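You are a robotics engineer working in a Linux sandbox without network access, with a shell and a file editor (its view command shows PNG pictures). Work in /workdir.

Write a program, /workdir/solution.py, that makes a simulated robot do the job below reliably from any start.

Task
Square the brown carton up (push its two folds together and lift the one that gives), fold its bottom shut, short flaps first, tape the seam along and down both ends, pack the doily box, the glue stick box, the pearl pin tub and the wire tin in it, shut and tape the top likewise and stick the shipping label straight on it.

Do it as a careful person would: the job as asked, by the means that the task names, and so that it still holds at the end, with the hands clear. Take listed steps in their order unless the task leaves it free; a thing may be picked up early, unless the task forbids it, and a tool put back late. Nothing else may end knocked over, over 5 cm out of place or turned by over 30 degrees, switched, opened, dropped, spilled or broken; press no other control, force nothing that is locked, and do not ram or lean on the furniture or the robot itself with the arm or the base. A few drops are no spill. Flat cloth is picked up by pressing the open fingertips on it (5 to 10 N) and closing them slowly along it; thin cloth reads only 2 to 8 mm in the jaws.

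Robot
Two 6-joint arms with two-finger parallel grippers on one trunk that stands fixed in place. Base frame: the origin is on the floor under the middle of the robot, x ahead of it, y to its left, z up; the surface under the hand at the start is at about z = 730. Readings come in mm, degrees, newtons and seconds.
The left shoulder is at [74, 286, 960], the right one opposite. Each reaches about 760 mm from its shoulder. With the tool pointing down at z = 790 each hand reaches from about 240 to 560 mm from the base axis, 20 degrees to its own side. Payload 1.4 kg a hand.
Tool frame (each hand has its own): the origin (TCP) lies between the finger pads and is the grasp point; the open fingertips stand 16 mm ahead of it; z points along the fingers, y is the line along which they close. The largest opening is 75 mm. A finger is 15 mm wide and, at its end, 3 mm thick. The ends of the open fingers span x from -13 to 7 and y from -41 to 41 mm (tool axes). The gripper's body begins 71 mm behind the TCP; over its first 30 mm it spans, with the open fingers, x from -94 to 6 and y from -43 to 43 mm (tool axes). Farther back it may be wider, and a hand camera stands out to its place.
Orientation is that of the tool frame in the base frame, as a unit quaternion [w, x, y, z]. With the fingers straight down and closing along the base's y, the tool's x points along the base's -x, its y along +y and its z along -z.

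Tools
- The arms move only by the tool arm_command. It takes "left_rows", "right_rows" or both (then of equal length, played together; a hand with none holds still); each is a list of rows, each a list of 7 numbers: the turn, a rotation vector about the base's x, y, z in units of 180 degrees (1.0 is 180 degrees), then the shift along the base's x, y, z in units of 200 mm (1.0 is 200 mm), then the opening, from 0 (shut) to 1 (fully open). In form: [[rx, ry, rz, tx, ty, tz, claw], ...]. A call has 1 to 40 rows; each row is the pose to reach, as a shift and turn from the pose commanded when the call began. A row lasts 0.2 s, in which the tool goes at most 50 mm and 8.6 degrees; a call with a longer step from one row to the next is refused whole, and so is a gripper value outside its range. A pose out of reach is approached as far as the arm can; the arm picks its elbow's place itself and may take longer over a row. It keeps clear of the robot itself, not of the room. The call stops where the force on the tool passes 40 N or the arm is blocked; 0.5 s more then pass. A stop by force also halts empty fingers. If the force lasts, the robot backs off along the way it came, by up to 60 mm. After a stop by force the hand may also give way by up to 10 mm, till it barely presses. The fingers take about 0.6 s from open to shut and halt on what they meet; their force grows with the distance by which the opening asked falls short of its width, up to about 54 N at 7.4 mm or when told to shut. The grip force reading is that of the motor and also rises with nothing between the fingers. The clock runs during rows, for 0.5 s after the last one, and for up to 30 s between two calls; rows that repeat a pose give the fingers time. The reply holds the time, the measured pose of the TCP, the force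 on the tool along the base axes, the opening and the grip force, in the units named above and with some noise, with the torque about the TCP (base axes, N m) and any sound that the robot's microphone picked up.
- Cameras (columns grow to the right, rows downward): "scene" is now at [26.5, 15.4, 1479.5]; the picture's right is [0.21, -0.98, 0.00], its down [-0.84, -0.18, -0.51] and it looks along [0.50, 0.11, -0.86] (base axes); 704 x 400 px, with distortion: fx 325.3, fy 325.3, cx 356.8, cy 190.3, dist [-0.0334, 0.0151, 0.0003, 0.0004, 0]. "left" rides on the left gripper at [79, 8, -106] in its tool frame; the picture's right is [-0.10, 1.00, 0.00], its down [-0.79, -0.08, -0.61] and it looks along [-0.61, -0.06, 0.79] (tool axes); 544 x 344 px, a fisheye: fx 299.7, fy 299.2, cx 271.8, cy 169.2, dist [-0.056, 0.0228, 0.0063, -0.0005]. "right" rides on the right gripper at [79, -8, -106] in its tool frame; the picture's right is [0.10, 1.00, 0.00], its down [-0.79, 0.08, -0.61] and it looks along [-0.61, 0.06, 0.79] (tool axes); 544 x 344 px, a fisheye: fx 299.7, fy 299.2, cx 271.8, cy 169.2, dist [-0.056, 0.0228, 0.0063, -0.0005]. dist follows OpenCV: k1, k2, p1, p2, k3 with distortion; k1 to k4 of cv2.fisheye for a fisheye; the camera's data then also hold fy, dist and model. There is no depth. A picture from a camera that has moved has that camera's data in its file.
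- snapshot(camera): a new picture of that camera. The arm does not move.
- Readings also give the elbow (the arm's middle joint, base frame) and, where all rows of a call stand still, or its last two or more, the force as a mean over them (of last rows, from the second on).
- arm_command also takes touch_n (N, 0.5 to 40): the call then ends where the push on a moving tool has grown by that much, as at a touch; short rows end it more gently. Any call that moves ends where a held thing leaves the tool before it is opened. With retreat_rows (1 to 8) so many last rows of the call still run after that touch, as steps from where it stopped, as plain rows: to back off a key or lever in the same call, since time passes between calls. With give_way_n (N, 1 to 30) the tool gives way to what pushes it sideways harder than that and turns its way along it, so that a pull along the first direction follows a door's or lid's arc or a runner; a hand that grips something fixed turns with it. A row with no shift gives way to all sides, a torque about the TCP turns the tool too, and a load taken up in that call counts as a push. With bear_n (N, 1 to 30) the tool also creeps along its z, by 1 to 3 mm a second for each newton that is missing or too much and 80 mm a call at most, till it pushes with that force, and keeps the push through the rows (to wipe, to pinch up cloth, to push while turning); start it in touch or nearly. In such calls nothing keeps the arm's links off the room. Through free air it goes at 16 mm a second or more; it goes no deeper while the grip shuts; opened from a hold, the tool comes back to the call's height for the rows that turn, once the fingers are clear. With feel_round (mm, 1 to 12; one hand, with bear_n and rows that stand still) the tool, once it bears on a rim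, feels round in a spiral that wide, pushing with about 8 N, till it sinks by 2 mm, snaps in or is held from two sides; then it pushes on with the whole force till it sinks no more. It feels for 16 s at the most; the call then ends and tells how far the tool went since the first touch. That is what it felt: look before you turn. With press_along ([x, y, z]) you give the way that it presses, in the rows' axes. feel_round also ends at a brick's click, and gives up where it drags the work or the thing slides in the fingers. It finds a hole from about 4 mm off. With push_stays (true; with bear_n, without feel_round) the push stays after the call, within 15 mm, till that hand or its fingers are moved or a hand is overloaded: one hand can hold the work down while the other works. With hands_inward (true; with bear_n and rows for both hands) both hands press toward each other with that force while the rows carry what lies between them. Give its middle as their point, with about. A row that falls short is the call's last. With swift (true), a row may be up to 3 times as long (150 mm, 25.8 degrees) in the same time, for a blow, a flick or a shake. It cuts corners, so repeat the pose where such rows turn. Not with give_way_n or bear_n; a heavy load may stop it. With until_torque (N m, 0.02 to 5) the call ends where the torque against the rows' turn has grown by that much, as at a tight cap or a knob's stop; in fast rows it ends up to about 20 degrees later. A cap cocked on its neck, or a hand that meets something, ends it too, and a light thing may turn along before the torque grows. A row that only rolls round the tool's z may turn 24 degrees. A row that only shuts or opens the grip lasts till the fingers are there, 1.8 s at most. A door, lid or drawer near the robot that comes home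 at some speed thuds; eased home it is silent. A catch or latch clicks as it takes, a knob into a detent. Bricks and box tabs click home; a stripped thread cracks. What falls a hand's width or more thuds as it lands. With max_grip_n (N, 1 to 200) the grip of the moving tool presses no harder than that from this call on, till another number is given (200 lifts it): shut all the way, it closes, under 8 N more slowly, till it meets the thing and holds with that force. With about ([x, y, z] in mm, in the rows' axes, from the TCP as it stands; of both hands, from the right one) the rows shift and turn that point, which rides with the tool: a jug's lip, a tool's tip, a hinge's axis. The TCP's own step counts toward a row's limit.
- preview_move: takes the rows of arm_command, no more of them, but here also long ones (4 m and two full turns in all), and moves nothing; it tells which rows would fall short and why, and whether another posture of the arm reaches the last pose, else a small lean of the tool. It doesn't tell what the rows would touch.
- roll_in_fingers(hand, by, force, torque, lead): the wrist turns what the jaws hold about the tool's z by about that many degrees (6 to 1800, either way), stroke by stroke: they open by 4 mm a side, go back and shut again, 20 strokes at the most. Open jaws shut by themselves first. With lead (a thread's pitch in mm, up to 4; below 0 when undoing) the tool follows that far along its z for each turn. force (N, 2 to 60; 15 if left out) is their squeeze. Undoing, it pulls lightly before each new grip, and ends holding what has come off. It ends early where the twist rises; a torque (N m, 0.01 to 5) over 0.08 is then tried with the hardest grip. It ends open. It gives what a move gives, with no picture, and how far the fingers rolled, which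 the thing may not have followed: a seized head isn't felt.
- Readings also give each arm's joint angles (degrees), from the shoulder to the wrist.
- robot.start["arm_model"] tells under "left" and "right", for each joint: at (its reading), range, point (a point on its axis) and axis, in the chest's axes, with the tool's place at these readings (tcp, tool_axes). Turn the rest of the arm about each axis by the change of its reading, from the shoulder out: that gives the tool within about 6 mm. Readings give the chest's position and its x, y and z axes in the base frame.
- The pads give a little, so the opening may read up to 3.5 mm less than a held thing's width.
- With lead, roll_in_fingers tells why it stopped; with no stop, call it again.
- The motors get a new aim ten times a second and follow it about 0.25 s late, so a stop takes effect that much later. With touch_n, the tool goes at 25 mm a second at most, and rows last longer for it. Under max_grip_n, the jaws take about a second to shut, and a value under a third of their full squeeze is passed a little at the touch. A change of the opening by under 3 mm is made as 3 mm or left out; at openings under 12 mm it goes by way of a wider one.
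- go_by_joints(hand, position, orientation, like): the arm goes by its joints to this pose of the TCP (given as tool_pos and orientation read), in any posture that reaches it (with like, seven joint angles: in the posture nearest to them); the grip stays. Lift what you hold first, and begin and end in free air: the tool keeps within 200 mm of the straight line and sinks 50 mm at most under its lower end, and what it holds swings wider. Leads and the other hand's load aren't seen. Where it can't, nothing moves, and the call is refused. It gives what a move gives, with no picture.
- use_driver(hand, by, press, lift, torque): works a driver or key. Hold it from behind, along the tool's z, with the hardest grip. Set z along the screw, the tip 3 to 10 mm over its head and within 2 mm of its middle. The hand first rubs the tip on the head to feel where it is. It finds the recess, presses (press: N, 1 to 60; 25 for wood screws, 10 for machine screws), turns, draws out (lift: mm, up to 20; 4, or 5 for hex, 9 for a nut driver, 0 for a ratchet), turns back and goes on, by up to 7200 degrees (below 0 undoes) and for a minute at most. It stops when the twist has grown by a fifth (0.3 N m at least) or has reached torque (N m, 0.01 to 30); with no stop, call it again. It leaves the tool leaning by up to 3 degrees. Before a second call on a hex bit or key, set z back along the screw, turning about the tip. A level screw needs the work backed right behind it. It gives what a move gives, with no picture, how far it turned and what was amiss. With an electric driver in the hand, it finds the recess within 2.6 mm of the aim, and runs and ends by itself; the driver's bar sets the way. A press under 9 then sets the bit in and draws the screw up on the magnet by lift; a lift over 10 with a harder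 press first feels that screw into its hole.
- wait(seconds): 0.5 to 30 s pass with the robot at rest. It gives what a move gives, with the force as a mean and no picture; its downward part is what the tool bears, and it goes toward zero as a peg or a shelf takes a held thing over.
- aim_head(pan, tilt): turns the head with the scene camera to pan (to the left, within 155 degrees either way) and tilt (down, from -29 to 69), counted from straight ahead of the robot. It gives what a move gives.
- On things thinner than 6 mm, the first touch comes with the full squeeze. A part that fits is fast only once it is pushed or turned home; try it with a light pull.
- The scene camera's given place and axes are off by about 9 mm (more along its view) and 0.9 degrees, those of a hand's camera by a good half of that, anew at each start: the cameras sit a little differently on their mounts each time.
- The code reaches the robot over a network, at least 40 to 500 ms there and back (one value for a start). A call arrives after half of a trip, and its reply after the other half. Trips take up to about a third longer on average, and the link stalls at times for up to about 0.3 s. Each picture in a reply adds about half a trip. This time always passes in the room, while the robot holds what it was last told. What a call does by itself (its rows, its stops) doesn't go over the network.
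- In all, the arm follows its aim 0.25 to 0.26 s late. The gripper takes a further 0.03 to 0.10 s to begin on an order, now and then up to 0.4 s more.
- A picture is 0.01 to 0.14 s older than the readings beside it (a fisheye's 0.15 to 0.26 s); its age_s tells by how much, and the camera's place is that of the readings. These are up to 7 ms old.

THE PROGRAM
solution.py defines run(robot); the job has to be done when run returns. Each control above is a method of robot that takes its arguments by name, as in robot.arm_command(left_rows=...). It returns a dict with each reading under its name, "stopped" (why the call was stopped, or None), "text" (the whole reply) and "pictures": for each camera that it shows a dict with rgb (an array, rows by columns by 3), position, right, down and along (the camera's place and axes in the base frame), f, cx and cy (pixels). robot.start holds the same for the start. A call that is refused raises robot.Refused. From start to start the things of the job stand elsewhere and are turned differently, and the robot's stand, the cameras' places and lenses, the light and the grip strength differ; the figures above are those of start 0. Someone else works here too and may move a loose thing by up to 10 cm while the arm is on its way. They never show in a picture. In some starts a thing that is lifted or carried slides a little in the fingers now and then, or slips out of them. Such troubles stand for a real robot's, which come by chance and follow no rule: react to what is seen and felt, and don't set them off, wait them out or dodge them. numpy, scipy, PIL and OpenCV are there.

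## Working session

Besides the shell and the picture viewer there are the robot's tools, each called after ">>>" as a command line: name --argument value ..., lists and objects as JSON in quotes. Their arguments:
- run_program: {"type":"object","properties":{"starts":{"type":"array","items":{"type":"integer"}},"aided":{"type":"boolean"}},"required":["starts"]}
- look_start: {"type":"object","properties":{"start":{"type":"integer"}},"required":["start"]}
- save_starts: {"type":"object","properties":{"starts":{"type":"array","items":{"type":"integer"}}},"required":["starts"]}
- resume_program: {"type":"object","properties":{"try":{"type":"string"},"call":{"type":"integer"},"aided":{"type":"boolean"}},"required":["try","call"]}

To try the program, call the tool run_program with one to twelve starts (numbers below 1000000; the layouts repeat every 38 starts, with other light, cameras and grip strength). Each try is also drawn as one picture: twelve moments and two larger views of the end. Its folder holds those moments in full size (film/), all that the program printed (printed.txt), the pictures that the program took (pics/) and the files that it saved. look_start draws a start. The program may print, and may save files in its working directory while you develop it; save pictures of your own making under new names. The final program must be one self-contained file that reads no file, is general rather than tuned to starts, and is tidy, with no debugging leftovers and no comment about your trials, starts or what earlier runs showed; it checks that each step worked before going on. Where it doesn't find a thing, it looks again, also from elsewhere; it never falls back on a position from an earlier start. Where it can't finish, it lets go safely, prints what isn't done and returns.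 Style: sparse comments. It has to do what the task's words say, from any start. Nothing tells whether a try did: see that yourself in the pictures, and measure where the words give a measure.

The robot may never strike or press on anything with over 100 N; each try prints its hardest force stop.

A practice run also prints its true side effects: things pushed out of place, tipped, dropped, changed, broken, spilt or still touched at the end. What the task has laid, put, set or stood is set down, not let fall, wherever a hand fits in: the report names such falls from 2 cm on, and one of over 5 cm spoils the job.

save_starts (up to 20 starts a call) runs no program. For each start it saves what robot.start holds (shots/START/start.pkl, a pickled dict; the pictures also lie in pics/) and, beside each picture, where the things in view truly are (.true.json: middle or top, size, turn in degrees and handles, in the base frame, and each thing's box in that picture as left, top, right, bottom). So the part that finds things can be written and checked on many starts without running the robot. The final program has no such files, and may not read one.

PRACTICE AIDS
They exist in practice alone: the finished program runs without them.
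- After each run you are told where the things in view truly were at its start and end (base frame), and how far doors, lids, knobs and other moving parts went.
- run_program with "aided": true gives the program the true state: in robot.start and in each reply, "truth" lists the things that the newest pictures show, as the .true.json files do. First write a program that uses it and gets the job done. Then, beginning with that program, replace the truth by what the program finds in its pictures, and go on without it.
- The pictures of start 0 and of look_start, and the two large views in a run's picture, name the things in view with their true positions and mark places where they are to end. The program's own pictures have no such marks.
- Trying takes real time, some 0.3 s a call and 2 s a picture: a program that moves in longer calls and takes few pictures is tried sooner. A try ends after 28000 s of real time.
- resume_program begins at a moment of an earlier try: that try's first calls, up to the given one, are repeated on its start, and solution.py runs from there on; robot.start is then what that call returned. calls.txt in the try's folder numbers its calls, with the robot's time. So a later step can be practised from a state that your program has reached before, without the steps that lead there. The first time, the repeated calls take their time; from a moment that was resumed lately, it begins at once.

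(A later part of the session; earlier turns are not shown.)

```bash
cd /workdir; grep -v '^  #' runs/081_start2/log.txt | cut -c1-260; grep -A60 '== 5' runs/081_start2/log.txt | cut -c1-190
```

```text
== 0 finding the things call 0 t0 | c[386, 0, 732] y-88 t0
@3 locate flat carton worth 0.94 [380.3  12.6 -88. ] err [-5.7 12.6] 0.0 0.2s
@4 locate flat carton worth 0.94 [380.2  12.8 -88. ] err [-5.8 12.8] 0.0 0.2s
@61 locate flat carton worth 0.94 [380.2  13.3 -88. ] err [-5.8 13.3] 0.3 0.1s
@61 solve 0.89 [  7.9 -18.6  -0.7   6.   -7.5  -7.7   0.    0.9  -0.5   5.6   1.4  -9.9   0.6   0.1  -0.1  -4.9  -0.3  -4.   -0.6   0.3   0.3   0.6   0.1  -1.   -3.4  -1.3   1.   -9.7   4.    0.9  -0.1  -0.5   0.
  -0.3  -0.    0.1   1.5   1.7  -0.2   7.1   0.7   2.1  -0.2  -0.5   0.1] 6.4s
@62 locate flat carton worth 0.97 [388.2  -6.2 -88. ] err [ 2.2 -6.2] 0.3 0.2s
@62 locate tape gun worth 0.87 [ 496.2 -405.4   14.8] err [-0.8 -5.4] -1.2 0.3s
@62 locate shipping label worth 0.96 [547.2 324.  -90.8] err [ 8.2 -6. ] 0.2 0.2s
@62 locate doily box worth 0.98 [500.2 187.6 116.4] err [ 4.2 -6.4] 0.4 0.0s
@62 locate glue stick box worth 0.92 [350.2 242.3 143.2] err [ 4.2 -4.7] -0.8 0.0s
@62 locate pearl pin tub worth 0.90 [ 631.7 -150.2    0. ] err [ 1.7 -8.2] 0.0 0.0s
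@62 locate wire tin worth 0.86 [ 789.7 -325.6    0. ] err [  1.7 -10.6] 0.0 0.0s
== 1 squaring the carton up call 62 t70 | c[386, 0, 732] y-88 t0 lw=2
@63 carton [387.9  -5.4] -88.3 skew 2.0 [] agree 0.88 err [ 1.9 -5.4] -0.0 0.0 | c[386, 0, 732] y-88 t0 lw=2 0.0s
@63 squaring_place (array([368., -10., 730.]), -88.0) 0.1s
@64 locate doily box worth 0.98 [499.7 187.8 116.9] err [ 3.7 -6.2] 0.9 0.0s
@64 locate glue stick box worth 0.92 [350.2 242.2 143.4] err [ 4.2 -4.8] -0.6 0.0s
@64 locate pearl pin tub worth 0.90 [ 631.7 -150.2    0. ] err [ 1.7 -8.2] 0.0 0.0s
@64 locate wire tin worth 0.86 [ 789.8 -325.6    0. ] err [  1.8 -10.6] 0.0 0.0s
@66 expect [ 0.4  0.  -0.1] c[386, 0, 732] y-88 t0 lw=2
@72 carton [377.   -8.2] -88.2 skew 2.0 [] agree 0.88 err [ 2.  -5.2] -3.4 0.0 | c[375, -3, 732] y-88 t0 lw=2 0.1s
@72 squaring_place (array([368., -10., 730.]), -88.0) 0.1s
@74 expect [0.  0.2 0.2] c[375, -3, 732] y-88 t0 lw=2
@86 carton [377.8  -9.5] -88.0 skew 81.5 [] agree 0.88 err [ 1.8 -5.5] 0.0 0.9 | c[376, -4, 732] y-88 t0 lw=81 0.1s
== 2 standing the carton up call 86 t126 | c[376, -4, 732] y-88 t0 lw=81
@87 carton [378.   -9.5] -88.3 skew 81.5 [] agree 0.89 err [ 2.  -5.5] -0.3 0.9 | c[376, -4, 732] y-88 t0 lw=81 0.0s
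@89 expect [-0.2 -0.2  0. ] c[376, -4, 732] y-88 t0 lw=81
@98 carton [402.4 -43.7] -45.0 skew 75.6 [-0.8  0.5 -0.2  0. ] agree 0.74 err [ 2.9 -5.2] 0.0 -1.9 | c[339, -77, 846] y-45 t90 lw=78 0.1s
== 3 folding the bottom shut call 98 t149 | c[339, -77, 846] y-45 t90 lw=78
@99 carton [402.5 -43.9] -44.9 skew 75.4 [-1.8  1.  -0.5  0. ] agree 0.75 err [ 3.  -5.5] 0.1 -2.1 | c[339, -77, 846] y-45 t90 lw=78 0.1s
@101 expect [1.7 0.2 0. ] c[339, -77, 846] y-45 t90 lw=78
@133 carton [409.5 -44.8] -45.0 skew 85.6 [90.  51.5 59.5 75. ] agree 0.71 err [ 4.2 -5.9] -1.0 -1.6 | c[353, -88, 846] y-44 t90 bbf=14 fbf=53 lbf=89 lw=87 rbf=91 0.1s
== 4 getting the tape gun ready call 133 t216 | c[353, -88, 846] y-44 t90 bbf=14 fbf=53 lbf=89 lw=87 rbf=91
@134 locate tape gun worth 0.87 [ 494.8 -405.1   14.9] err [-2.2 -5.1] -1.1 0.4s
@134 parking (array([ 515.4, -421.9,  730. ]), 56) 0.2s
@135 locate doily box worth 0.97 [500.3 187.5 115.1] err [ 4.3 -6.5] -0.9 0.0s
@135 locate glue stick box worth 0.92 [350.2 242.3 143.4] err [ 4.2 -4.7] -0.6 0.0s
@135 locate pearl pin tub worth 0.90 [ 631.4 -150.2    0. ] err [ 1.4 -8.2] 0.0 0.0s
@135 locate wire tin worth 0.86 [ 789.6 -325.6    0. ] err [  1.6 -10.6] 0.0 0.0s
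@138 confirm tape gun  err [-0.  -5.4] -1.1
== 5 taping the bottom call 148 t239 | c[353, -88, 846] y-44 t90 bbf=14 fbf=53 lbf=89 lw=87 rbf=91
@149 carton [410.4 -44.9] -44.8 skew 86.9 [90.  50.5 67.8 77.8] agree 0.73 err [ 5.1 -6.1] -0.8 -0.3 | c[353, -88, 846] y-44 t90 bbf=14 fbf=53 lbf=89 lw=87 rbf=91 0.2s
@150 locate tape gun worth 0.85 [ 516.7 -420.6   56.4] err [-1.3 -3.6] -0.6 0.4s
@153 confirm tape gun  err [-1.5 -5.2] -0.6
@159 expect [-0.6  0.6 -0.6] c[353, -88, 846] y-44 t90 bbf=14 fbf=53 lbf=89 lw=87 rbf=91
@192 carton [447.7  -6.6] -62.3 skew 89.9 [90. 90. 90. 90.] agree 0.79 err [ 2.  -7.6] 0.7 -0.5 | c[382, -32, 846] y-63 t90 bbf=44 btf=19 fbf=53 lbf=87 lw=90 rbf=91 0.1s
@201 taped [0.0, 0.0, -0.0] 0.2s
== 6 turning the carton over call 201 t357 | c[382, -32, 846] y-63 t90 bbf=44 btf=9 fbf=53 lbf=87 lw=90 rbf=91
@202 carton [447.8  -6.6] -62.3 skew 90.0 [90. 90. 90. 90.] agree 0.79 err [ 2.  -7.6] 0.7 -0.4 | c[382, -32, 846] y-63 t90 bbf=44 btf=9 fbf=53 lbf=87 lw=90 rbf=91 0.1s
@204 expect [ 0.  -0.6  0. ] c[382, -32, 846] y-63 t90 bbf=44 btf=9 fbf=53 lbf=87 lw=90 rbf=91
!! #205 Upset out of reach go:263<carry:270
@209 carton [447.6  -6.6] -62.3 skew 89.6 [90. 90. 90. 90.] agree 0.79 err [ 1.9 -7.6] 0.7 -0.8 | c[382, -32, 846] y-63 t90 bbf=44 btf=9 fbf=53 lbf=87 lw=90 rbf=91 0.1s
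@211 expect [ 0.  -0.4  0. ] c[382, -32, 846] y-63 t90 bbf=44 btf=9 fbf=53 lbf=87 lw=90 rbf=91
!! #212 Upset out of reach go:263<carry:270
@216 carton [448.1  -6.8] -62.2 skew 90.1 [90. 90. 90. 90.] agree 0.79 err [ 2.4 -7.8] 0.8 -0.3 | c[382, -32, 846] y-63 t90 bbf=44 btf=9 fbf=53 lbf=87 lw=90 rbf=91 0.1s
@218 expect [ 0.  -0.4  0. ] c[382, -32, 846] y-63 t90 bbf=44 btf=9 fbf=53 lbf=87 lw=90 rbf=91
!! #219 Upset out of reach go:263<carry:270
@223 carton [447.8  -6.6] -62.3 skew 90.0 [90. 90. 90. 90.] agree 0.79 err [ 2.1 -7.6] 0.7 -0.4 | c[382, -32, 846] y-63 t90 bbf=44 btf=9 fbf=53 lbf=87 lw=90 rbf=91 0.1s
@225 expect [-0.6 -0.4 -1. ] c[382, -32, 846] y-63 t90 bbf=44 btf=9 fbf=53 lbf=87 lw=90 rbf=91
!! #226 Upset out of reach go:263<carry:270
!! #229 Stuck out of reach attempt:18
STUCK in 6 turning the carton over c[382, -32, 846] y-63 t90 bbf=44 btf=9 fbf=53 lbf=87 lw=90 rbf=91
== 5 taping the bottom call 148 t239 | c[353, -88, 846] y-44 t90 bbf=14 fbf=53 lbf=89 lw=87 rbf=91
@149 carton [410.4 -44.9] -44.8 skew 86.9 [90.  50.5 67.8 77.8] agree 0.73 err [ 5.1 -6.1] -0.8 -0.3 | c[353, -88, 846] y-44 t90 bbf=14 fbf=53 lbf=89 lw=87 rbf=91 0.2s
@150 locate tape gun worth 0.85 [ 516.7 -420.6   56.4] err [-1.3 -3.6] -0.6 0.4s
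  #151 take_gun:43<tape_seam:150  R [ 507.4 -474.2  815.2] F[-1.7  2.   1.7] o69.7   
  #152 view:35<confirm:102 {'seconds': 0.5} L [271.8 405.4 998.1] F[-1.4  0.9 -1.1] o0.0 R [ 507.4 -474.1  815.3] F[-1.2  0.1  0.2] o69.7   
@153 confirm tape gun  err [-1.5 -5.2] -0.6
  #154 take_gun:46<tape_seam:150 {'touch_n': 15} R [ 505.2 -473.   757.9] F[ 1.  -0.4  0.9] o54.3   
  #155 take_gun:50<tape_seam:150 {'max_grip_n': 200} R [ 505.5 -472.7  757.9] F[-1.2  0.4  1.1] o21.9   
  #156 take_gun:58<tape_seam:150  R [ 509.9 -472.8  824.5] F[-0.3  0.6 -4.2] o21.9   
  #157 tape:103<tape_seam:151  R [ 509.5 -472.5  896.7] F[-2.5  1.6 -4.2] o21.9   
  #158 tape:104<tape_seam:151  L [ 366.1   16.3 1035.2] F[ 2.2 -2.6  1.1] o56.4   
@159 expect [-0.6  0.6 -0.6] c[353, -88, 846] y-44 t90 bbf=14 fbf=53 lbf=89 lw=87 rbf=91
  #160 tape:106<tape_seam:151  L [365.3  15.5 966.1] F[ 0.7 -0.1  0.7] o56.4   
  #161 tape:107<tape_seam:151  L [355.1  25.7 898.1] F[-0.1  2.6 15.9] o56.2   
  #162 bear:61<tape:108 {'seconds': 0.5} L [355.   25.7 898. ] F[ 0.1  1.7 14.7] o56.2 R [ 509.1 -472.8  896.6] F[-0.4  0.4 -4. ] o21.9   
  #163 bear:65<tape:108  L [354.9  25.  897.6] F[-0.2  3.3 17.7] o56.2   
  #164 bear:61<tape:108 {'seconds': 0.5} L [354.9  25.  897.6] F[-1.1  3.  18.7] o56.2 R [ 509.1 -472.8  896.7] F[ 0.2 -0.4 -3.7] o21.9   
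  #165 tape:109<tape_seam:151  R [ 563.6 -190.3 1024.9] F[ 1.4 -1.2 -3.2] o21.9   
  #166 draw:100<tape:110  L [354.9  22.5 898.8] F[-4.2  5.9 14.5] o56.2 R [ 532.6 -161.1 1024.5] F[ 6.4 -5.4 -4.3] o21.9   
  #167 draw:100<tape:111  L [354.3  24.  897.5] F[-0.2  0.6 16.1] o56.2 R [ 479.  -104.7 1111.2] F[ 0.4 -0.4 -4.7] o21.9   
  #168 draw:100<tape:112  L [354.5  24.2 897.3] F[-1.4  2.8 15.4] o56.2 R [ 425.8  -50.2 1106.3] F[ 2.6 -0.6  5.8] o21.9   
  #169 tape:114<tape_seam:151  L [405.   50.5 958.6] F[-3.3  0.5  4.7] o0.0   
  #170 tape:115<tape_seam:151  L [404.6  59.1 901.3] F[-4.7 -2.1 14.1] o0.0   
  #171 bear:61<tape:116 {'seconds': 0.5} L [404.6  58.9 901.4] F[-3.9 -1.8 13.2] o0.0 R [ 422.3  -46.  1106.1] F[0.4 0.4 1.9] o21.9   
  #172 draw:100<tape:117  L [404.5  59.  901.4] F[-3.3 -2.4 14. ] o0.0 R [ 296.4   74.4 1089.9] F[1.2 0.8 2.8] o21.9   
  #173 draw:100<tape:118  L [404.6  59.  901.4] F[-3.4 -1.7 12.5] o0.0 R [ 228.8  140.  1036. ] F[-0.4  0.2  4.2] o21.9   
  #174 draw:100<tape:119  L [403.5  59.2 901.2] F[ 2.1 -2.3 16.6] o0.0 R [ 239.2  118.9 1022.2] F[-0.6  1.3 -5.8] o21.9   
  #175 draw:100<tape:120  L [403.8  59.1 901. ] F[ 2.5 -2.8 15.4] o0.0 R [238.9 113.4 996.7] F[-6.4  0.4  7.8] o21.9   
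  #176 draw:100<tape:123  L [404.2  59.1 901. ] F[-0.1 -2.3 13.9] o0.0 R [ 251.6  103.7 1012.5] F[-7.   5.3  8.7] o21.9   
  #177 draw:100<tape:123  L [404.2  59.1 901. ] F[-0.7 -2.2 14.6] o0.0 R [ 266.1   94.9 1030. ] F[-5.5  3.2 12.5] o22.0   
  #178 draw:100<tape:123  L [404.2  59.1 901. ] F[-1.7 -2.  14.6] o0.0 R [ 280.4   84.7 1045.1] F[-6.5  2.2 11.9] o22.0   
  #179 draw:100<tape:123  L [404.2  59.1 901. ] F[ 0.6 -3.2 14.1] o0.0 R [ 297.2   74.  1058.6] F[-4.4  1.5 12.2] o22.0   
  #180 draw:100<tape:124  L [403.8  59.8 901.9] F[-4.3 -2.6  9.9] o0.0 R [ 254.3   94.3 1096.2] F[  0.5  -2.  -14.4] o21.9   {'the left forearm leant on something, up to 9 N': ''}
  #181 tape:125<tape_seam:151  L [415.4  51.8 944.7] F[ 0.7 -0.4 -0.1] o0.0   {'the left forearm leant on something, up to 9 N': ''}
  #182 tape:126<tape_seam:151  R [ 575.6 -197.5 1163.1] F[-4.5  1.3 -6.7] o21.9   {'the left forearm leant on something, up to 8 N': ''}
  #183 home:77<tape_seam:152  L [270.1 400.8 998.1] F[1.8 0.6 0.5] o0.0   
  #184 park_gun:144<tape_seam:153  R [ 508.7 -471.2  955.8] F[-4.7  4.2 -5.1] o21.9   
  #185 lay_gun:63<park_gun:145  R [ 510.8 -472.9  827. ] F[ 0.   0.2 -3.1] o21.9   
  #186 lay_gun:64<park_gun:145  R [ 509.1 -472.6  778.7] F[-0.2  0.1 -3.1] o21.9   
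  #187 lay_gun:66<park_gun:145 {'touch_n': 15} R [ 508.6 -472.7  758.9] F[-0.1 -0.9  0.3] o21.9   
  #188 let_go:74<lay_gun:67  R [ 508.7 -472.8  755.8] F[-2.4  3.1  6.3] o21.9   
  #189 let_go:75<lay_gun:67 {'max_grip_n': 200} R [ 509.1 -473.   753.1] F[-1.6  1.3  2.3] o54.7   
  #190 let_go:76<lay_gun:67  R [ 509.6 -473.6  840.8] F[ 2.3 -1.  -1.1] o54.7   
  #191 home:77<tape_seam:154  R [ 275.4 -439.6  993.7] F[ 1.1 -1.5  0.8] o54.7   
@192 carton [447.7  -6.6] -62.3 skew 89.9 [90. 90. 90. 90.] agree 0.79 err [ 2.  -7.6] 0.7 -0.5 | c[382, -32, 846] y-63 t90 bbf=44 btf=19 fbf=53 lbf=87 lw=90 rbf=91 0.1s
  #194 taped:141<tape_seam:155  L [364.3 174.5 926. ] F[-1.5  0.5 -0.3] o74.7   
  #195 view:35<taped:142 {'seconds': 0.5} L [364.3 174.5 926. ] F[-1.  0.  0.] o74.7 R [ 275.2 -439.7  993.6] F[ 1.6  0.2 -0.2] o54.7   
  #197 home:77<taped:143  L [273.1 401.  999.4] F[-2.1  0.1 -1.6] o74.7   
  #198 taped:141<tape_seam:155  R [ 510.8 -178.3  922.8] F[-4.5 -0.8 -1.3] o72.8   
  #199 view:35<taped:142 {'seconds': 0.5} L [272.9 401.4 999.3] F[ 0.2 -0.8  0.3] o74.7 R [ 510.9 -178.4  923.1] F[-2.8 -0.7 -0.4] o72.8   
  #201 home:77<taped:143  R [ 273.3 -441.1  997.3] F[-0.3 -0.5  0.1] o72.8   
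@201 taped [0.0, 0.0, -0.0] 0.2s
== 6 turning the carton over call 201 t357 | c[382, -32, 846] y-63 t90 bbf=44 btf=9 fbf=53 lbf=87 lw=90 rbf=91
@202 carton [447.8  -6.6] -62.3 skew 90.0 [90. 90. 90. 90.] agree 0.79 err [ 2.  -7.6] 0.7 -0.4 | c[382, -32, 846] y-63 t90 bbf=44 btf=9 fbf=53 lbf=87 lw=90 rbf=91 0.1s
  #203 go:263<carry:268  L [ 376.6  122.5 1005.7] F[-0.3  0.6 -0.8] o0.0 R [ 489.5 -134.7 1010.2] F[-2.4 -0.4  0.7] o0.0   
@204 expect [ 0.  -0.6  0. ] c[382, -32, 846] y-63 t90 bbf=44 btf=9 fbf=53 lbf=87 lw=90 rbf=91
  #205 go:263<carry:270  L [378.1 116.7 837.8] F[0.2 0.1 1.6] o0.0 R [ 490.2 -128.7  859.6] F[-0.6 -0.7  1.4] o0.0   {'right hand out of reach, approached as far as the arm can': 'row 6 (row
!! #205 Upset out of reach go:263<carry:270
  #206 withdraw:35<attempt:17 {'max_grip_n': 200} L [376.8 115.7 839.9] F[ 0.7 -0.3 -1.3] o12.0 R [ 490.8 -128.3  859.5] F[-0.8 -0.2  0.2] o12.0   
  #207 withdraw:36<attempt:17  L [361.5 120.8 887.9] F[ 0.7 -0.2 -0.9] o12.0 R [ 472.6 -143.4  893.4] F[ 0.8  0.7 -2. ] o12.0   
  #208 home:77<withdraw:38  L [ 271.5  402.6 1000.6] F[ 1.3 -0.2  0.8] o12.0 R [ 273.7 -438.9 1001.1] F[ 0.7 -0.5 -0.1] o12.0   
```

View /workdir/runs/081_start2/film.png

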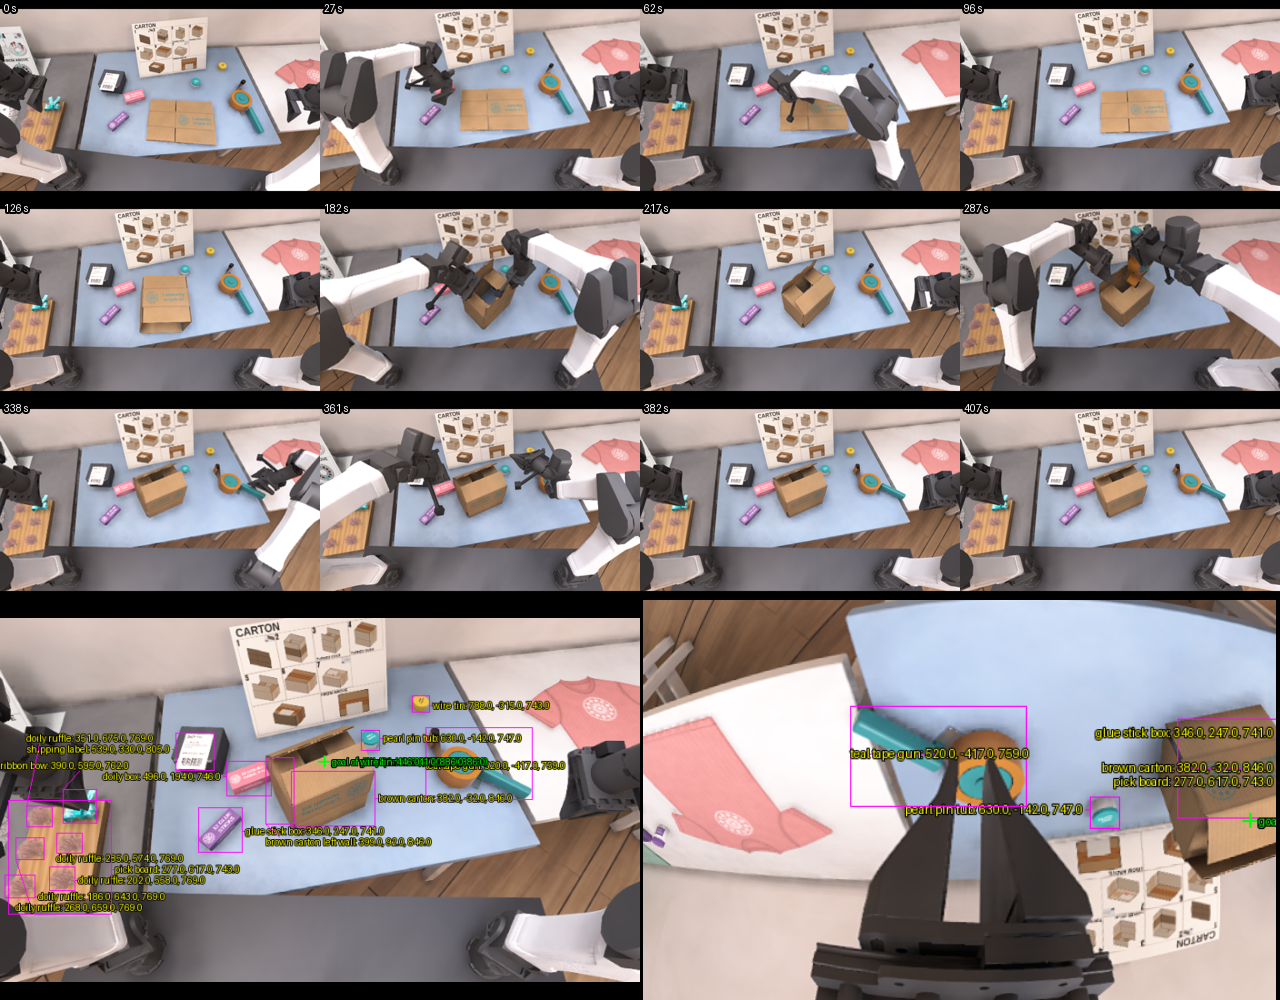

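```bash
cd /workdir; grep -A40 '== 3' runs/081_start2/log.txt | cut -c1-200; ls runs/081_start2/film; ls runs | tail -45 | tr '\n' ' '
```

```text
== 3 folding the bottom shut call 98 t149 | c[339, -77, 846] y-45 t90 lw=78
@99 carton [402.5 -43.9] -44.9 skew 75.4 [-1.8  1.  -0.5  0. ] agree 0.75 err [ 3.  -5.5] 0.1 -2.1 | c[339, -77, 846] y-45 t90 lw=78 0.1s
  #100 shut:205<shut_flaps:128  L [ 332.    43.2 1001.5] F[ 0.4 -0.3 -0.1] o70.9 R [ 519.3 -160.1 1015. ] F[-2.4  0.5 -1.6] o70.5   
@101 expect [1.7 0.2 0. ] c[339, -77, 846] y-45 t90 lw=78
  #102 arrive:80<shut:207  L [329.8  45.5 934.6] F[-0.2 -0.6  1.2] o70.9 R [ 518.1 -158.6  943.7] F[2.7 1.  0.4] o70.5   
  #103 shut:208<shut_flaps:128 {'max_grip_n': 200} L [329.1  44.8 933.8] F[-0.1  0.5 -0.4] o2.5   
  #104 fold:190<shut:209  L [325.7  47.7 935.1] F[-4.1  5.6  2.2] o2.7 R [ 479.4 -121.8  944.2] F[ 5.4 -2.7  5. ] o70.1   
  #105 fold:190<shut:209  L [326.1  49.  934.7] F[-0.3  0.7  6.1] o2.7 R [ 470.9 -113.3  936.4] F[ 4.  -0.9  5.5] o70.3   
  #106 fold:190<shut:209  L [326.6  50.2 934.9] F[-2.   0.9  2.5] o2.7 R [ 462.9 -107.2  883.3] F[0.3 0.7 3.8] o70.5   
  #107 shut:210<shut_flaps:128 {'max_grip_n': 200} R [ 469.  -106.9  863.9] F[3.2 1.3 4.3] o9.9   
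  #108 shut:211<shut_flaps:128 {'seconds': 1.5} L [328.9  47.8 934.6] F[-0.8  0.4  2.6] o2.7 R [ 467.  -105.3  863.8] F[1.4 2.6 3.6] o18.1   
  #109 shut:212<shut_flaps:128  R [ 477.2 -118.6  989.9] F[-4.   0.  -1.6] o69.7   
  #110 arrive:80<shut:213  R [ 393.4 -131.   932.4] F[-0.6 -0.4  1.5] o69.7   
  #111 shut:214<shut_flaps:128 {'max_grip_n': 200} R [ 394.4 -131.2  931.2] F[ 0.4  0.8 -0.3] o2.7   
  #112 shut:215<shut_flaps:128 {'max_grip_n': 200} L [329.6  47.1 933.7] F[-0.1  0.8 -0.2] o39.5   
  #113 shut:216<shut_flaps:128  L [328.4  43.6 986. ] F[ 2.2 -2.1  1.4] o39.5   
  #114 arrive:80<shut:223  L [339.4 101.7 939. ] F[-0.2 -0.2  1.2] o60.4   
  #115 fold:190<shut:224  L [367.9  72.7 932.9] F[-5.6  4.9  0.6] o60.4 R [ 392.6 -130.8  931.1] F[ 1.3 -4.1 -0.1] o2.7   
  #116 fold:190<shut:224  L [377.2  62.3 928.4] F[-5.3  4.2  1.1] o60.4 R [ 393.  -131.3  930.8] F[ 1.2 -3.3 -0.2] o2.7   
  #117 fold:190<shut:224  L [392.7  47.5 906.3] F[-1.4  1.3  6.6] o60.4 R [ 394.6 -133.2  931.2] F[-0.1 -1.4  0.3] o2.5   
  #118 shut:225<shut_flaps:128 {'max_grip_n': 200} R [ 395.2 -132.3  930.8] F[ 0.  -1.2 -0.5] o39.5   
  #119 shut:226<shut_flaps:128  R [ 396.6 -131.   990.4] F[-0.8  0.1 -1. ] o39.5   
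  #120 shut:235<shut_flaps:128  R [ 305.8 -161.7  993.1] F[ 2.5 -0.4  1. ] o72.0   
  #121 arrive:80<shut:236  R [260.1 -86.6 935.8] F[ 0.  -0.4  1.2] o72.0   
  #122 fold:190<shut:237  L [393.3  42.6 904.1] F[5.5 2.9 4.5] o60.8 R [292.5 -56.4 933.2] F[-4.8 -5.9  2.3] o71.8   
  #123 fold:190<shut:237  L [393.8  42.9 903.7] F[3.3 2.4 5.6] o60.8 R [300.1 -49.  925.5] F[-3.4 -4.   4.3] o72.0   
  #124 fold:190<shut:237  L [398.3  46.6 903. ] F[1.2 1.2 5.2] o61.0 R [314.4 -33.7 883.5] F[-2.4 -3.8 13.8] o71.1   
  #125 shut:238<shut_flaps:128  R [318.2 -31.8 876.8] F[-4.2 -3.9 18.9] o71.2   
  #126 shut:245<shut_flaps:128  L [421.3  79.5 959.1] F[ 1.  -0.2  1.9] o0.0   
  #127 fold:190<shut:248  L [372.1  39.9 950.3] F[-0.5  1.1  0.8] o0.0 R [319.4 -30.8 881. ] F[-3.2 -2.5 12.6] o71.1   
  #128 fold:190<shut:248  L [371.9  52.8 934.6] F[0.  0.5 0.8] o0.0 R [319.6 -30.9 881.2] F[-1.8  0.2 12. ] o70.9   
  #129 fold:190<shut:248  L [369.3  43.4 893.3] F[-2.1  2.2  3.6] o0.0 R [318.4 -31.7 880.3] F[-1.  -0.9 13.2] o71.1   
  #130 shut:249<shut_flaps:128 {'seconds': 2} L [369.6  43.6 893.4] F[0.3 0.3 3.7] o0.0 R [318.4 -31.7 880.4] F[-1.5 -0.3 13. ] o71.1   
  #131 shut:250<shut_flaps:128  L [ 412.8   70.7 1021.2] F[-1.2  0.2 -1.2] o0.0 R [271.9 -77.5 998. ] F[-0.3  1.1 -0.9] o69.5   
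  #132 home:77<shut_flaps:129  L [271.9 405.3 998.3] F[-2.5 -1.2 -1.7] o0.0 R [ 274.  -442.4  993.6] F[-1.6  1.2 -1.1] o69.5   
@133 carton [409.5 -44.8] -45.0 skew 85.6 [90.  51.5 59.5 75. ] agree 0.71 err [ 4.2 -5.9] -1.0 -1.6 | c[353, -88, 846] y-44 t90 bbf=14 fbf=53 lbf=89 lw=87 rbf=91 0.1s
== 4 getting the tape gun ready call 133 t216 | c[353, -88, 846] y-44 t90 bbf=14 fbf=53 lbf=89 lw=87 rbf=91
@134 locate tape gun worth 0.87 [ 494.8 -405.1   14.9] err [-2.2 -5.1] -1.1 0.4s
@134 parking (array([ 515.4, -421.9,  730. ]), 56) 0.2s
@135 locate doily box worth 0.97 [500.3 187.5 115.1] err [ 4.3 -6.5] -0.9 0.0s
@135 locate glue stick box worth 0.92 [350.2 242.3 143.4] err [ 4.2 -4.7] -0.6 0.0s
00_0s.png
01_27s.png
02_62s.png
03_96s.png
04_126s.png
05_182s.png
06_217s.png
07_287s.png
08_338s.png
09_361s.png
10_382s.png
11_407s.png
041_start2 042_start2 043_start2 044_start2 045_start2 046_start2 046_start40 046_start78 047_start17 047_start33 047_start8 048_start2 049_start2 050_start2 051_start2 052_start2 053_start2 054_start2 055_start2 056_start2 057_start2 058_start2 059_start2 060_start2 061_start2 062_start2 063_start2 064_start2 065_start2 066_start2 067_start2 068_start2 069_start2 070_start2 071_start2 072_start2 073_start2 074_start2 075_start2 076_start2 077_start2 078_start2 079_start2 080_start2 081_start2 
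```

```bash
cd /workdir; sed -n '/def shut/,/def carry/p' old/dev_076/job.py; sed -n '/def fold(/,/def shut/p' old/dev_076/job.py
```

```text
    def shut(self, c, yaw, skew):
        """Folds the four upper flaps; the left hand stays on the long ones, across the seam."""
        rig = self.rig
        u, v = axes(yaw)
        short = {h: c + Z * SHORT_HINGE + u * SIDE[h] * (LENGTH + BOARD) / 2 for h in HANDS}
        R = down(yaw + 90, 25, 6)

        def astride_end(inward, up, jaws, lean=6):
            R = down(yaw + 90, 25, lean)
            return short['right'] - u * inward + Z * up - R[:, 2] * 16 - R[:, 1] * jaws / 2, R, jaws

        # The right short flap is creased against its wall, so that it stays down by itself.
        self.arrive({'right': astride_end(-28, 46, 70),
                     'left': (short['left'] + 45 * tilted(Z, -u, 6), down(yaw + skew, 20, -6), 70)})
        rig.grip('left', 0)
        self.fold('right', short['right'], -u, lambda tip, deg: (tip - R[:, 2] * 16 + u * 38, R, 70), 110, 'left', twist=90 - skew)
        rig.follow({'right': [astride_end(36, -32, 50), astride_end(26, -38, 34), astride_end(16, -38, 18)]}, step=6, max_grip_n=200)
        rig.wait(1.5)
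        rig.snap('scene'); self.eyes.note(('pinched', rig.opening('right')))
        rig.follow({'right': [astride_end(*k) for k in ((26, -38, 36), (38, -28, 56), (44, -8, 70), (44, 25, 70), (30, 95, 70))]}, step=14)
        self.arrive({'right': (c + Z * (LONG_HINGE + 45) - v * (WIDTH + BOARD) / 2 + u * 62, down(yaw, 15), 70)})
        rig.grip('right', 0)
        rig.snap('scene'); self.eyes.note(('both', rig.opening('right')))
        rig.grip('left', 40)
        rig.rise('left', 55)

        # The left hand straddles the far long flap: one finger folds the short flap, the other will back the carton.
        def astride_side(tip, deg):
            R = down(yaw, np.interp(deg, (30, 80), (35, 12)))
            return tip - R[:, 2] * 16 - R[:, 0] * np.interp(deg, (30, 80), (-8, 4)) + v * 50, R, 62

        self.arrive({'left': astride_side(short['left'] - u * 25 + Z * 48, 0)})
        self.fold('left', short['left'], u, astride_side, 92, 'right')
        rig.grip('right', 40)
        rig.rise('right', 60)
        rig.snap('scene'); self.eyes.note('shorts')

        along = float(np.clip(np.dot(rig.pose('left')[0] - c, u), -65, -30))
        near, far = (c + Z * LONG_HINGE + v * side * (WIDTH + BOARD) / 2 + u * along for side in (-1, 1))
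        print('along', along)

        def corner(tip, deg):
            R = down(yaw, 0, 45)
            return tip - R[:, 2] * 16 - R[:, 1] * 36, R, 72

        rig.move('right', *corner(near - v * 45 + u * 80 + Z * 115, 0))
        self.arrive({'right': corner(near - v * 22 + Z * 57, 0)}, 30)
        self.fold('right', near, v, corner, 93, 'left', long=True)
        rig.move('right', *self.press('right', *rig.pose('right'), -Z * 12 + v))
        rig.snap('scene'); self.eyes.note(('near', rig.force('left'), rig.force('right')))

        def closed(tip, deg):
            R = down(yaw, 40)
            return tip - R[:, 2] * 16 - R[:, 0] * 4 - v * 2, R, 0

        p, R = rig.pose('left')
        rig.follow({'left': [(p, R), (p + Z * 25, down(yaw, 20)), (p + Z * 55, down(yaw, 35)), (far + Z * 105 + v * 10, down(yaw, 45), 62),
                             closed(far + v * 28 + Z * 90, 0), closed(far + v * 24 + Z * 57, 0)]}, step=20)
        self.fold('left', far, -v, closed, 93, 'right', long=True)
        rig.wait(2)
        rig.follow({'left': [closed(far - v * back + Z * up, 0) for back, up in ((40, 25), (20, 55), (-10, 120))],
                    'right': [corner(near + v * back + Z * up, 0) for back, up in ((40, 25), (20, 55), (-10, 120))]}, step=14)

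    def gun_grip(self, gun, reverse):
        """The right hand's pose on the handle of the gun, which lies at (middle, yaw)."""
        T = turn(Z, gun[1])
        p, R = BACK_GRIP if reverse else FRONT_GRIP
        return gun[0] * [1, 1, 0] + Z * (TABLE + 29) + T @ p, T @ R

    def take_gun(self, gun, reverse):
        rig = self.rig
        p, R = self.gun_grip(gun, reverse)
        rig.follow({'right': [(p + Z * 150, R, 55), (p + Z * 50, R)]}, step=45, spin=8)
        rig.move('right', p + Z * 2, step=12)
        rig.grip('right', 0)
        print('gun grip', rig.opening('right'), rig.pose('right')[0] - p)
        rig.kin['right'].load = GUN_WEIGHT, R.T @ (gun[0] * [1, 1, 0] + Z * (TABLE + 29) + turn(Z, gun[1]) @ GUN_CENTRE - p)
        rig.shift('right', Z * 80, step=15)

    def lay_gun(self, gun, reverse):
        rig = self.rig
        p, R = self.gun_grip(gun, reverse)
        rig.move('right', p + Z * 80, R)
        rig.move('right', p + Z * 25, step=15)
        print('gun hang', rig.pose('right')[0] - p - Z * 25, np.degrees(rotvec(rig.pose('right')[1] @ R.T)), rig.force('right'), rig.state['right_moment'])
        rig.move('right', p, step=5)
        rig.kin['right'].load = 0.0, 0 * Z
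        rig.move('right', p)
        rig.grip('right', 55)
        rig.shift('right', Z * 90, step=20)

    def roller(self):
        p, R = self.rig.pose('right')
        return p + R @ BACK_GRIP[1].T @ (ROLLER - BACK_GRIP[0])

    def tape(self, c, yaw, level):
        """Runs the gun up the right wall, along the seam and down the left wall, while the left hand holds the carton."""
        rig = self.rig
        u, v = axes(yaw)
        top = c + Z * level
        end = LENGTH / 2 + BOARD + 13

        def gun(along, up, tilt, force=0 * Z):
            x = -tilted(Z, -u, tilt)
            G = np.column_stack([x, cross(-v, x), -v])
            at = top + u * along + Z * up
            return self.press('right', at + G @ (BACK_GRIP[0] - ROLLER), G @ BACK_GRIP[1], force, at)

        def across(up, force=0 * Z):
            R, tip = down(yaw, 42), top - u * 65 + Z * up
            return *self.press('left', tip - R[:, 2] * 16 - R[:, 0] * 7, R, force, tip), 56

        def beside(up, force=0 * Z):
            R, tip = down(yaw, 32, -40), top - u * 55 + v * 58 + Z * up
            return *self.press('left', tip - R[:, 2] * 16, R, force, tip), 0

        def draw(hold, *way):
            rig.follow({'right': [gun(*w) for w in way],
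                        'left': [hold(rest, -Z * 14 - 0.8 * u * np.dot(w[3], u)) for w in way]}, step=7)
            d = self.roller() - top; self.eyes.note((way[-1][:3], vec(d @ u, d @ v, d[2]), rig.force('right'), rig.force('left')))

        rig.follow({'left': [across(130), across(50)]}, step=40)
        rig.follow({'left': [across(up, -Z * f) for up, f in ((35, 2), (15, 10), (7, 14))]}, step=8)
        rest = 7 + self.bear('left', 20)
        rig.follow({'right': [gun(end + 70, 60, -5), gun(end + 35, -55, -10)]})
        rig.snap('scene')
        draw(across, (end + 12, -55, -10, 0 * Z), (end, -55, -10, -u * 6))
        draw(across, (end, -15, -10, -u * 6), (end, -5, -8, -u * 2), (end - 2, 8, -3, 0 * Z), (end - 10, 18, 3, 0 * Z), (end - 24, 18, 8, 0 * Z))
        draw(across, (end - 26, 13, 10, -Z * 6), (15, 13, 10, -Z * 6))
        rig.snap('scene')
        p, R = across(50)[:2]
        rig.follow({'left': [across(0), across(25), (p - u * 30 + v * 30, R), beside(45)]}, step=14)
        rig.follow({'left': [beside(12), beside(6, -Z * 14)]}, step=8)
        rest = 6 + self.bear('left', 16)
        rig.snap('scene')
        draw(beside, (-50, 13, 22, -Z * 6), (-85, 13, 32, -Z * 6))
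        rig.snap('scene')
        draw(beside, (-96, 13, 38, -Z * 2), (-end, 12, 45, 0 * Z), (-end - 8, -2, 51, 0 * Z), (-end - 6, -14, 54, 0 * Z))
        draw(beside, (-end, -14, 54, u * 5))
        draw(beside, (-end, -55, 54, u * 5))
        rig.snap('scene')
        if rig.robot: self.mark('end')
        for t in (48, 42, 36, 30):
            draw(beside, (-end, -55, t, u * 4))
        draw(beside, (-end - 35, -55, 30, 0 * Z))
        rig.snap('scene')
        draw(beside, (-end - 40, 45, 25, 0 * Z))
        rig.snap('scene')
        rig.follow({'left': [beside(0), beside(40)]})
        rig.follow({'right': [gun(0, 70, 10), gun(200, 70, 0)]})

    def carry(self, start, yaw, goal, goal_yaw, swing=(35, 35), lift=lambda t: 0.0):
    def fold(self, h, hinge, inward, posture, last, holder, long=False, twist=0.0):
        """Pushes a flap round its hinge with a fingertip; posture(tip, deg) gives the hand's pose for that."""
        rig = self.rig
        lag = 0.0
        held, was = rig.aim[holder], rig.pose(holder)[0]
        for stage in ((-5, 3, 10, 16, 22, 28), (35, 45), (*range(55, last, 12), last)):
            paths = {h: [], holder: []}
            for deg in stage:
                if long:
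                    tip = inward * 49 * math.sin(math.radians(deg)) + Z * np.interp(deg, (25, 45, 60, 90, 95), (57, 46, 33, 0, -4))
                else:
                    tip = np.interp(deg, (0, 65, 120), (52, 51, 48)) * tilted(Z, inward, deg)
                force = np.interp(deg, (-5, 25, 60), (0, 8, 7.5) if long else (0, 6, 5)) * tilted(inward, -Z, min(deg + (0 if long else 15), 90))
                p, R, jaws = posture(hinge + tip - 2 * tilted(inward, -Z, deg), deg)
                paths[h].append((*self.press(h, p + inward * lag * np.interp(deg, (45, 90), (1, 0.3)), R, force), jaws))
                turned = turn(Z, np.interp(deg, (3, 22), (0, twist))) @ held[1]
                paths[holder].append(self.press(holder, held[0], turned, -force * [1, 1, 0], p))
            rig.follow(paths, step=12)
            slip = p - rig.pose(h)[0] + rig.pose(holder)[0] - was
            lag += np.dot(slip, inward)
            rig.snap('scene'); self.eyes.note((deg, slip, round(lag), rig.force('left'), rig.force('right')))

    def arrive(self, goals, above=55):
        self.rig.follow({h: [(*self.rig.eased(h, p + Z * above, R), jaws), (p + Z * 25, R), (p, R)] for h, (p, R, jaws) in goals.items()})

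    def shut(self, c, yaw, skew):
```

```bash
cd /workdir; grep -c HEARD runs/081_start2/log.txt; python - <<'EOF'
import cv2,numpy as np
ims=[cv2.imread(f'runs/081_start2/film/{n}.png') for n in ('06_217s','07_287s')]+[cv2.imread(f'runs/081_start2/pics/{n}.png') for n in ('159_scene','192_scene')]
print([i.shape for i in ims])
ims=[cv2.resize(i[30:290,200:520],None,fx=2,fy=2,interpolation=cv2.INTER_CUBIC) for i in ims]
cv2.imwrite('tmp/a.png',np.vstack([np.hstack(ims[:2]),np.hstack(ims[2:])]))
EOF
grep -l "rip" runs/0[4-7]*/printed.txt | tr '\n' ' '; grep -n -B3 -A3 "HEARD" runs/07[0-5]*/printed.txt | cut -c1-250 | head -30
```

```text
0
runs/041_start2/printed.txt runs/050_start2/printed.txt runs/056_start2/printed.txt runs/057_start2/printed.txt runs/064_start2/printed.txt runs/065_start2/printed.txt runs/068_start2/printed.txt runs/071_start2/printed.txt runs/072_start2/printed.txt runs/076_start2/printed.txt runs/072_start2/printed.txt-1-bear left [-4.6  6.1 22.1] 0.0
runs/072_start2/printed.txt:2:  #402 HEARD rip
runs/072_start2/printed.txt-3-((116.5, -55, -10), array([106.7,  -0.1, -53.2]), array([ 9. , -5.8, -4.2]), array([-6.6,  7.7, 19.9]))   T c[477, 3, 777] y-46 t90 bbf=90 btf=90 fbf=90 ftf=86 lbf=90 ltf=90 lw=88 rbf=90 rtf=91
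runs/072_start2/printed.txt:4:  #403 HEARD snap, rip
runs/072_start2/printed.txt-5-((92.5, 18, 8), array([89.4, -1.3, 18.1]), array([ 1.1, -0.1, -3.8]), array([-3.7,  4.8, 22.5]))   T c[477, 3, 777] y-46 t90 bbf=90 btf=90 fbf=90 ftf=86 lbf=90 ltf=90 lw=88 rbf=90 rtf=91
runs/072_start2/printed.txt:6:  #404 HEARD rip, rip
runs/072_start2/printed.txt-7-((15, 13, 10), array([19.3, -3.7,  7.3]), array([ 2.1, -1. ,  2.3]), array([-3.2,  5.9, 22.1]))   T c[477, 3, 777] y-46 t90 bbf=90 btf=90 fbf=90 ftf=90 lbf=90 ltf=90 lw=88 rbf=90 rtf=91
runs/072_start2/printed.txt-8-bear left [ 1.7  4.  23. ] 0.0
runs/072_start2/printed.txt-9-bear left [ 2.4  3.4 21.6] 1.9942857142857144
runs/072_start2/printed.txt-10-bear left [ 2.3  2.4 18.5] 3.6000000000000005
runs/072_start2/printed.txt:11:  #414 HEARD rip, rip, rip
runs/072_start2/printed.txt-12-((-85, 13, 32), array([-83.7,  -3. ,   8.4]), array([ 1.6, -1.1,  2.9]), array([ 1.9,  1.7, 18.5]))   T c[477, 3, 777] y-46 t90 bbf=90 btf=90 fbf=90 ftf=90 lbf=90 ltf=90 lw=88 rbf=90 rtf=91
runs/072_start2/printed.txt-13-((-122.5, -14, 54), array([-121.5,    1.4,  -14.5]), array([ 0.6, -0.1, -2.9]), array([ 1.3,  2.8, 18.5]))   T c[477, 3, 777] y-46 t90 bbf=90 btf=90 fbf=90 ftf=90 lbf=90 ltf=90 lw=88 rbf=90 rtf=91
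runs/072_start2/printed.txt:14:  #417 HEARD rip
runs/072_start2/printed.txt-15-((-116.5, -14, 54), array([-110.5,   -3.9,  -12.3]), array([-5.4,  5.6, -3. ]), array([ 2.7,  0.3, 18.1]))   T c[477, 3, 777] y-46 t90 bbf=90 btf=90 fbf=90 ftf=90 lbf=90 ltf=90 lw=88 rbf=90 rtf=91
runs/072_start2/printed.txt:16:  #418 HEARD rip, snap, rip
runs/072_start2/printed.txt-17-((-116.5, -55, 54), array([-111.2,   -3.8,  -51.1]), array([-3.9,  3.8, -2.4]), array([ 2.9, -0.6, 18.8]))   T c[477, 3, 777] y-46 t90 bbf=90 btf=90 fbf=90 ftf=90 lbf=90 ltf=90 lw=88 rbf=90 rtf=91
runs/072_start2/printed.txt-18-CK end call 419
runs/072_start2/printed.txt-19-((-116.5, -55, 48), array([-111.4,   -2. ,  -52.3]), array([-4.2,  5.2, -4.9]), array([ 2.3, -0.3, 19.3]))   T c[477, 3, 777] y-46 t90 bbf=90 btf=90 fbf=90 ftf=90 lbf=90 ltf=90 lw=88 rbf=90 rtf=91
runs/072_start2/printed.txt:20:  #421 HEARD snap
runs/072_start2/printed.txt-21-((-116.5, -55, 42), array([-110.5,   -1.1,  -52.8]), array([-5.2,  5.8, -6.2]), array([ 4.3,  0.1, 18.4]))   T c[477, 3, 777] y-46 t90 bbf=90 btf=90 fbf=90 ftf=90 lbf=90 ltf=90 lw=88 rbf=90 rtf=91
runs/072_start2/printed.txt-22-((-116.5, -55, 36), array([-111.7,   -0.8,  -51.9]), array([-4.7,  6.3, -6. ]), array([ 2.4,  0. , 20.3]))   T c[477, 3, 777] y-46 t90 bbf=90 btf=90 fbf=90 ftf=90 lbf=90 ltf=90 lw=88 rbf=90 rtf=91
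runs/072_start2/printed.txt-23-((-116.5, -55, 30), array([-114.2,    0.3,  -52.6]), array([-3.2,  4.5, -3.1]), array([ 2.3,  1.1, 19.7]))   T c[477, 3, 777] y-46 t90 bbf=90 btf=90 fbf=90 ftf=90 lbf=90 ltf=90 lw=88 rbf=90 rtf=91[ WARN:0@0.021] global loadsave.cpp:275 findDecoder imread_('runs/081_start2/pics/159_scene.png'): can't open/read file: check file path/integrity
[ WARN:0@0.021] global loadsave.cpp:275 findDecoder imread_('runs/081_start2/pics/192_scene.png'): can't open/read file: check file path/integrity
Traceback (most recent call last):
  File "<stdin>", line 3, in <module>
AttributeError: 'NoneType' object has no attribute 'shape'
```

View /workdir/tmp/a.png

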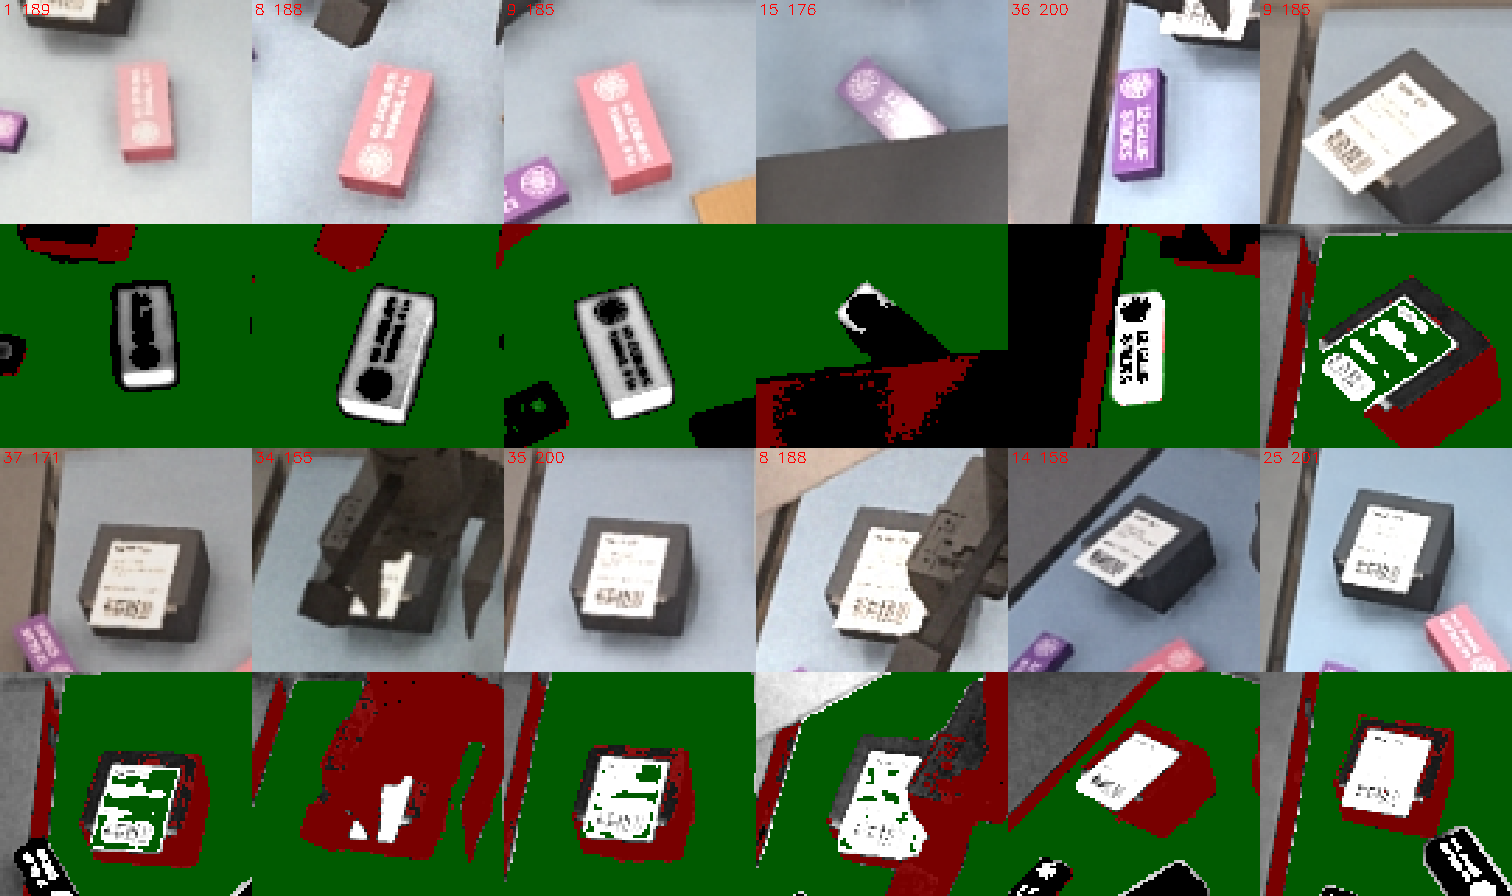

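```bash
cd /workdir; ls runs/081_start2/pics/*.png | xargs -n1 basename | tr '\n' ' '; python - <<'EOF'
import pickle
print(list(pickle.load(open('/workdir/runs/081_start2/views.pkl','rb'))))
EOF
cat runs/081_start2/pics/000_scene.json | head -c 600
```

```text
000_left.png 000_right.png 000_scene.png 003_scene.png 004_scene.png 006_scene.png 008_scene.png 010_scene.png 013_left.png 017_left.png 020_left.png 024_left.png 027_left.png 031_left.png 034_left.png 038_left.png 043_right.png 047_right.png 051_right.png 054_right.png 058_right.png 061_right.png 065_right.png 069_right.png 071_scene.png 072_scene.png 073_scene.png 074_scene.png 076_scene.png 083_scene.png 085_scene.png 100_scene.png 101_scene.png 103_scene.png 113_scene.png 114_scene.png 116_scene.png 154_scene.png 155_scene.png 156_scene.png 159_right.png 171_scene.png 172_scene.png 175_right.png 182_scene.png 220_scene.png 221_scene.png 224_left.png 228_right.png 230_scene.png 232_scene.png 237_scene.png 239_scene.png 244_scene.png 246_scene.png 251_scene.png 253_scene.png [3, 4, 6, 8, 10, 13, 16, 19, 22, 25, 28, 31, 34, 38, 41, 44, 47, 50, 53, 56, 59, 61, 62, 63, 64, 66, 72, 74, 86, 87, 89, 98, 99, 101, 133, 134, 135, 138, 149, 150, 153, 159, 192, 193, 196, 200, 202, 204, 209, 211, 216, 218, 223, 225]
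{"position": [30.9, 7.4, 1482.7], "right": [0.0963, -0.9954, 0.0], "down": [-0.8328, -0.0805, -0.5477], "along": [0.5451, 0.0527, -0.8367], "f": 354.2, "cx": 356.8, "cy": 190.3, "fy": 354.3, "dist": [-0.0334, 0.0151, 0.0003, 0.0004, 0], "model": "radial", "age_s": 0.073}
```

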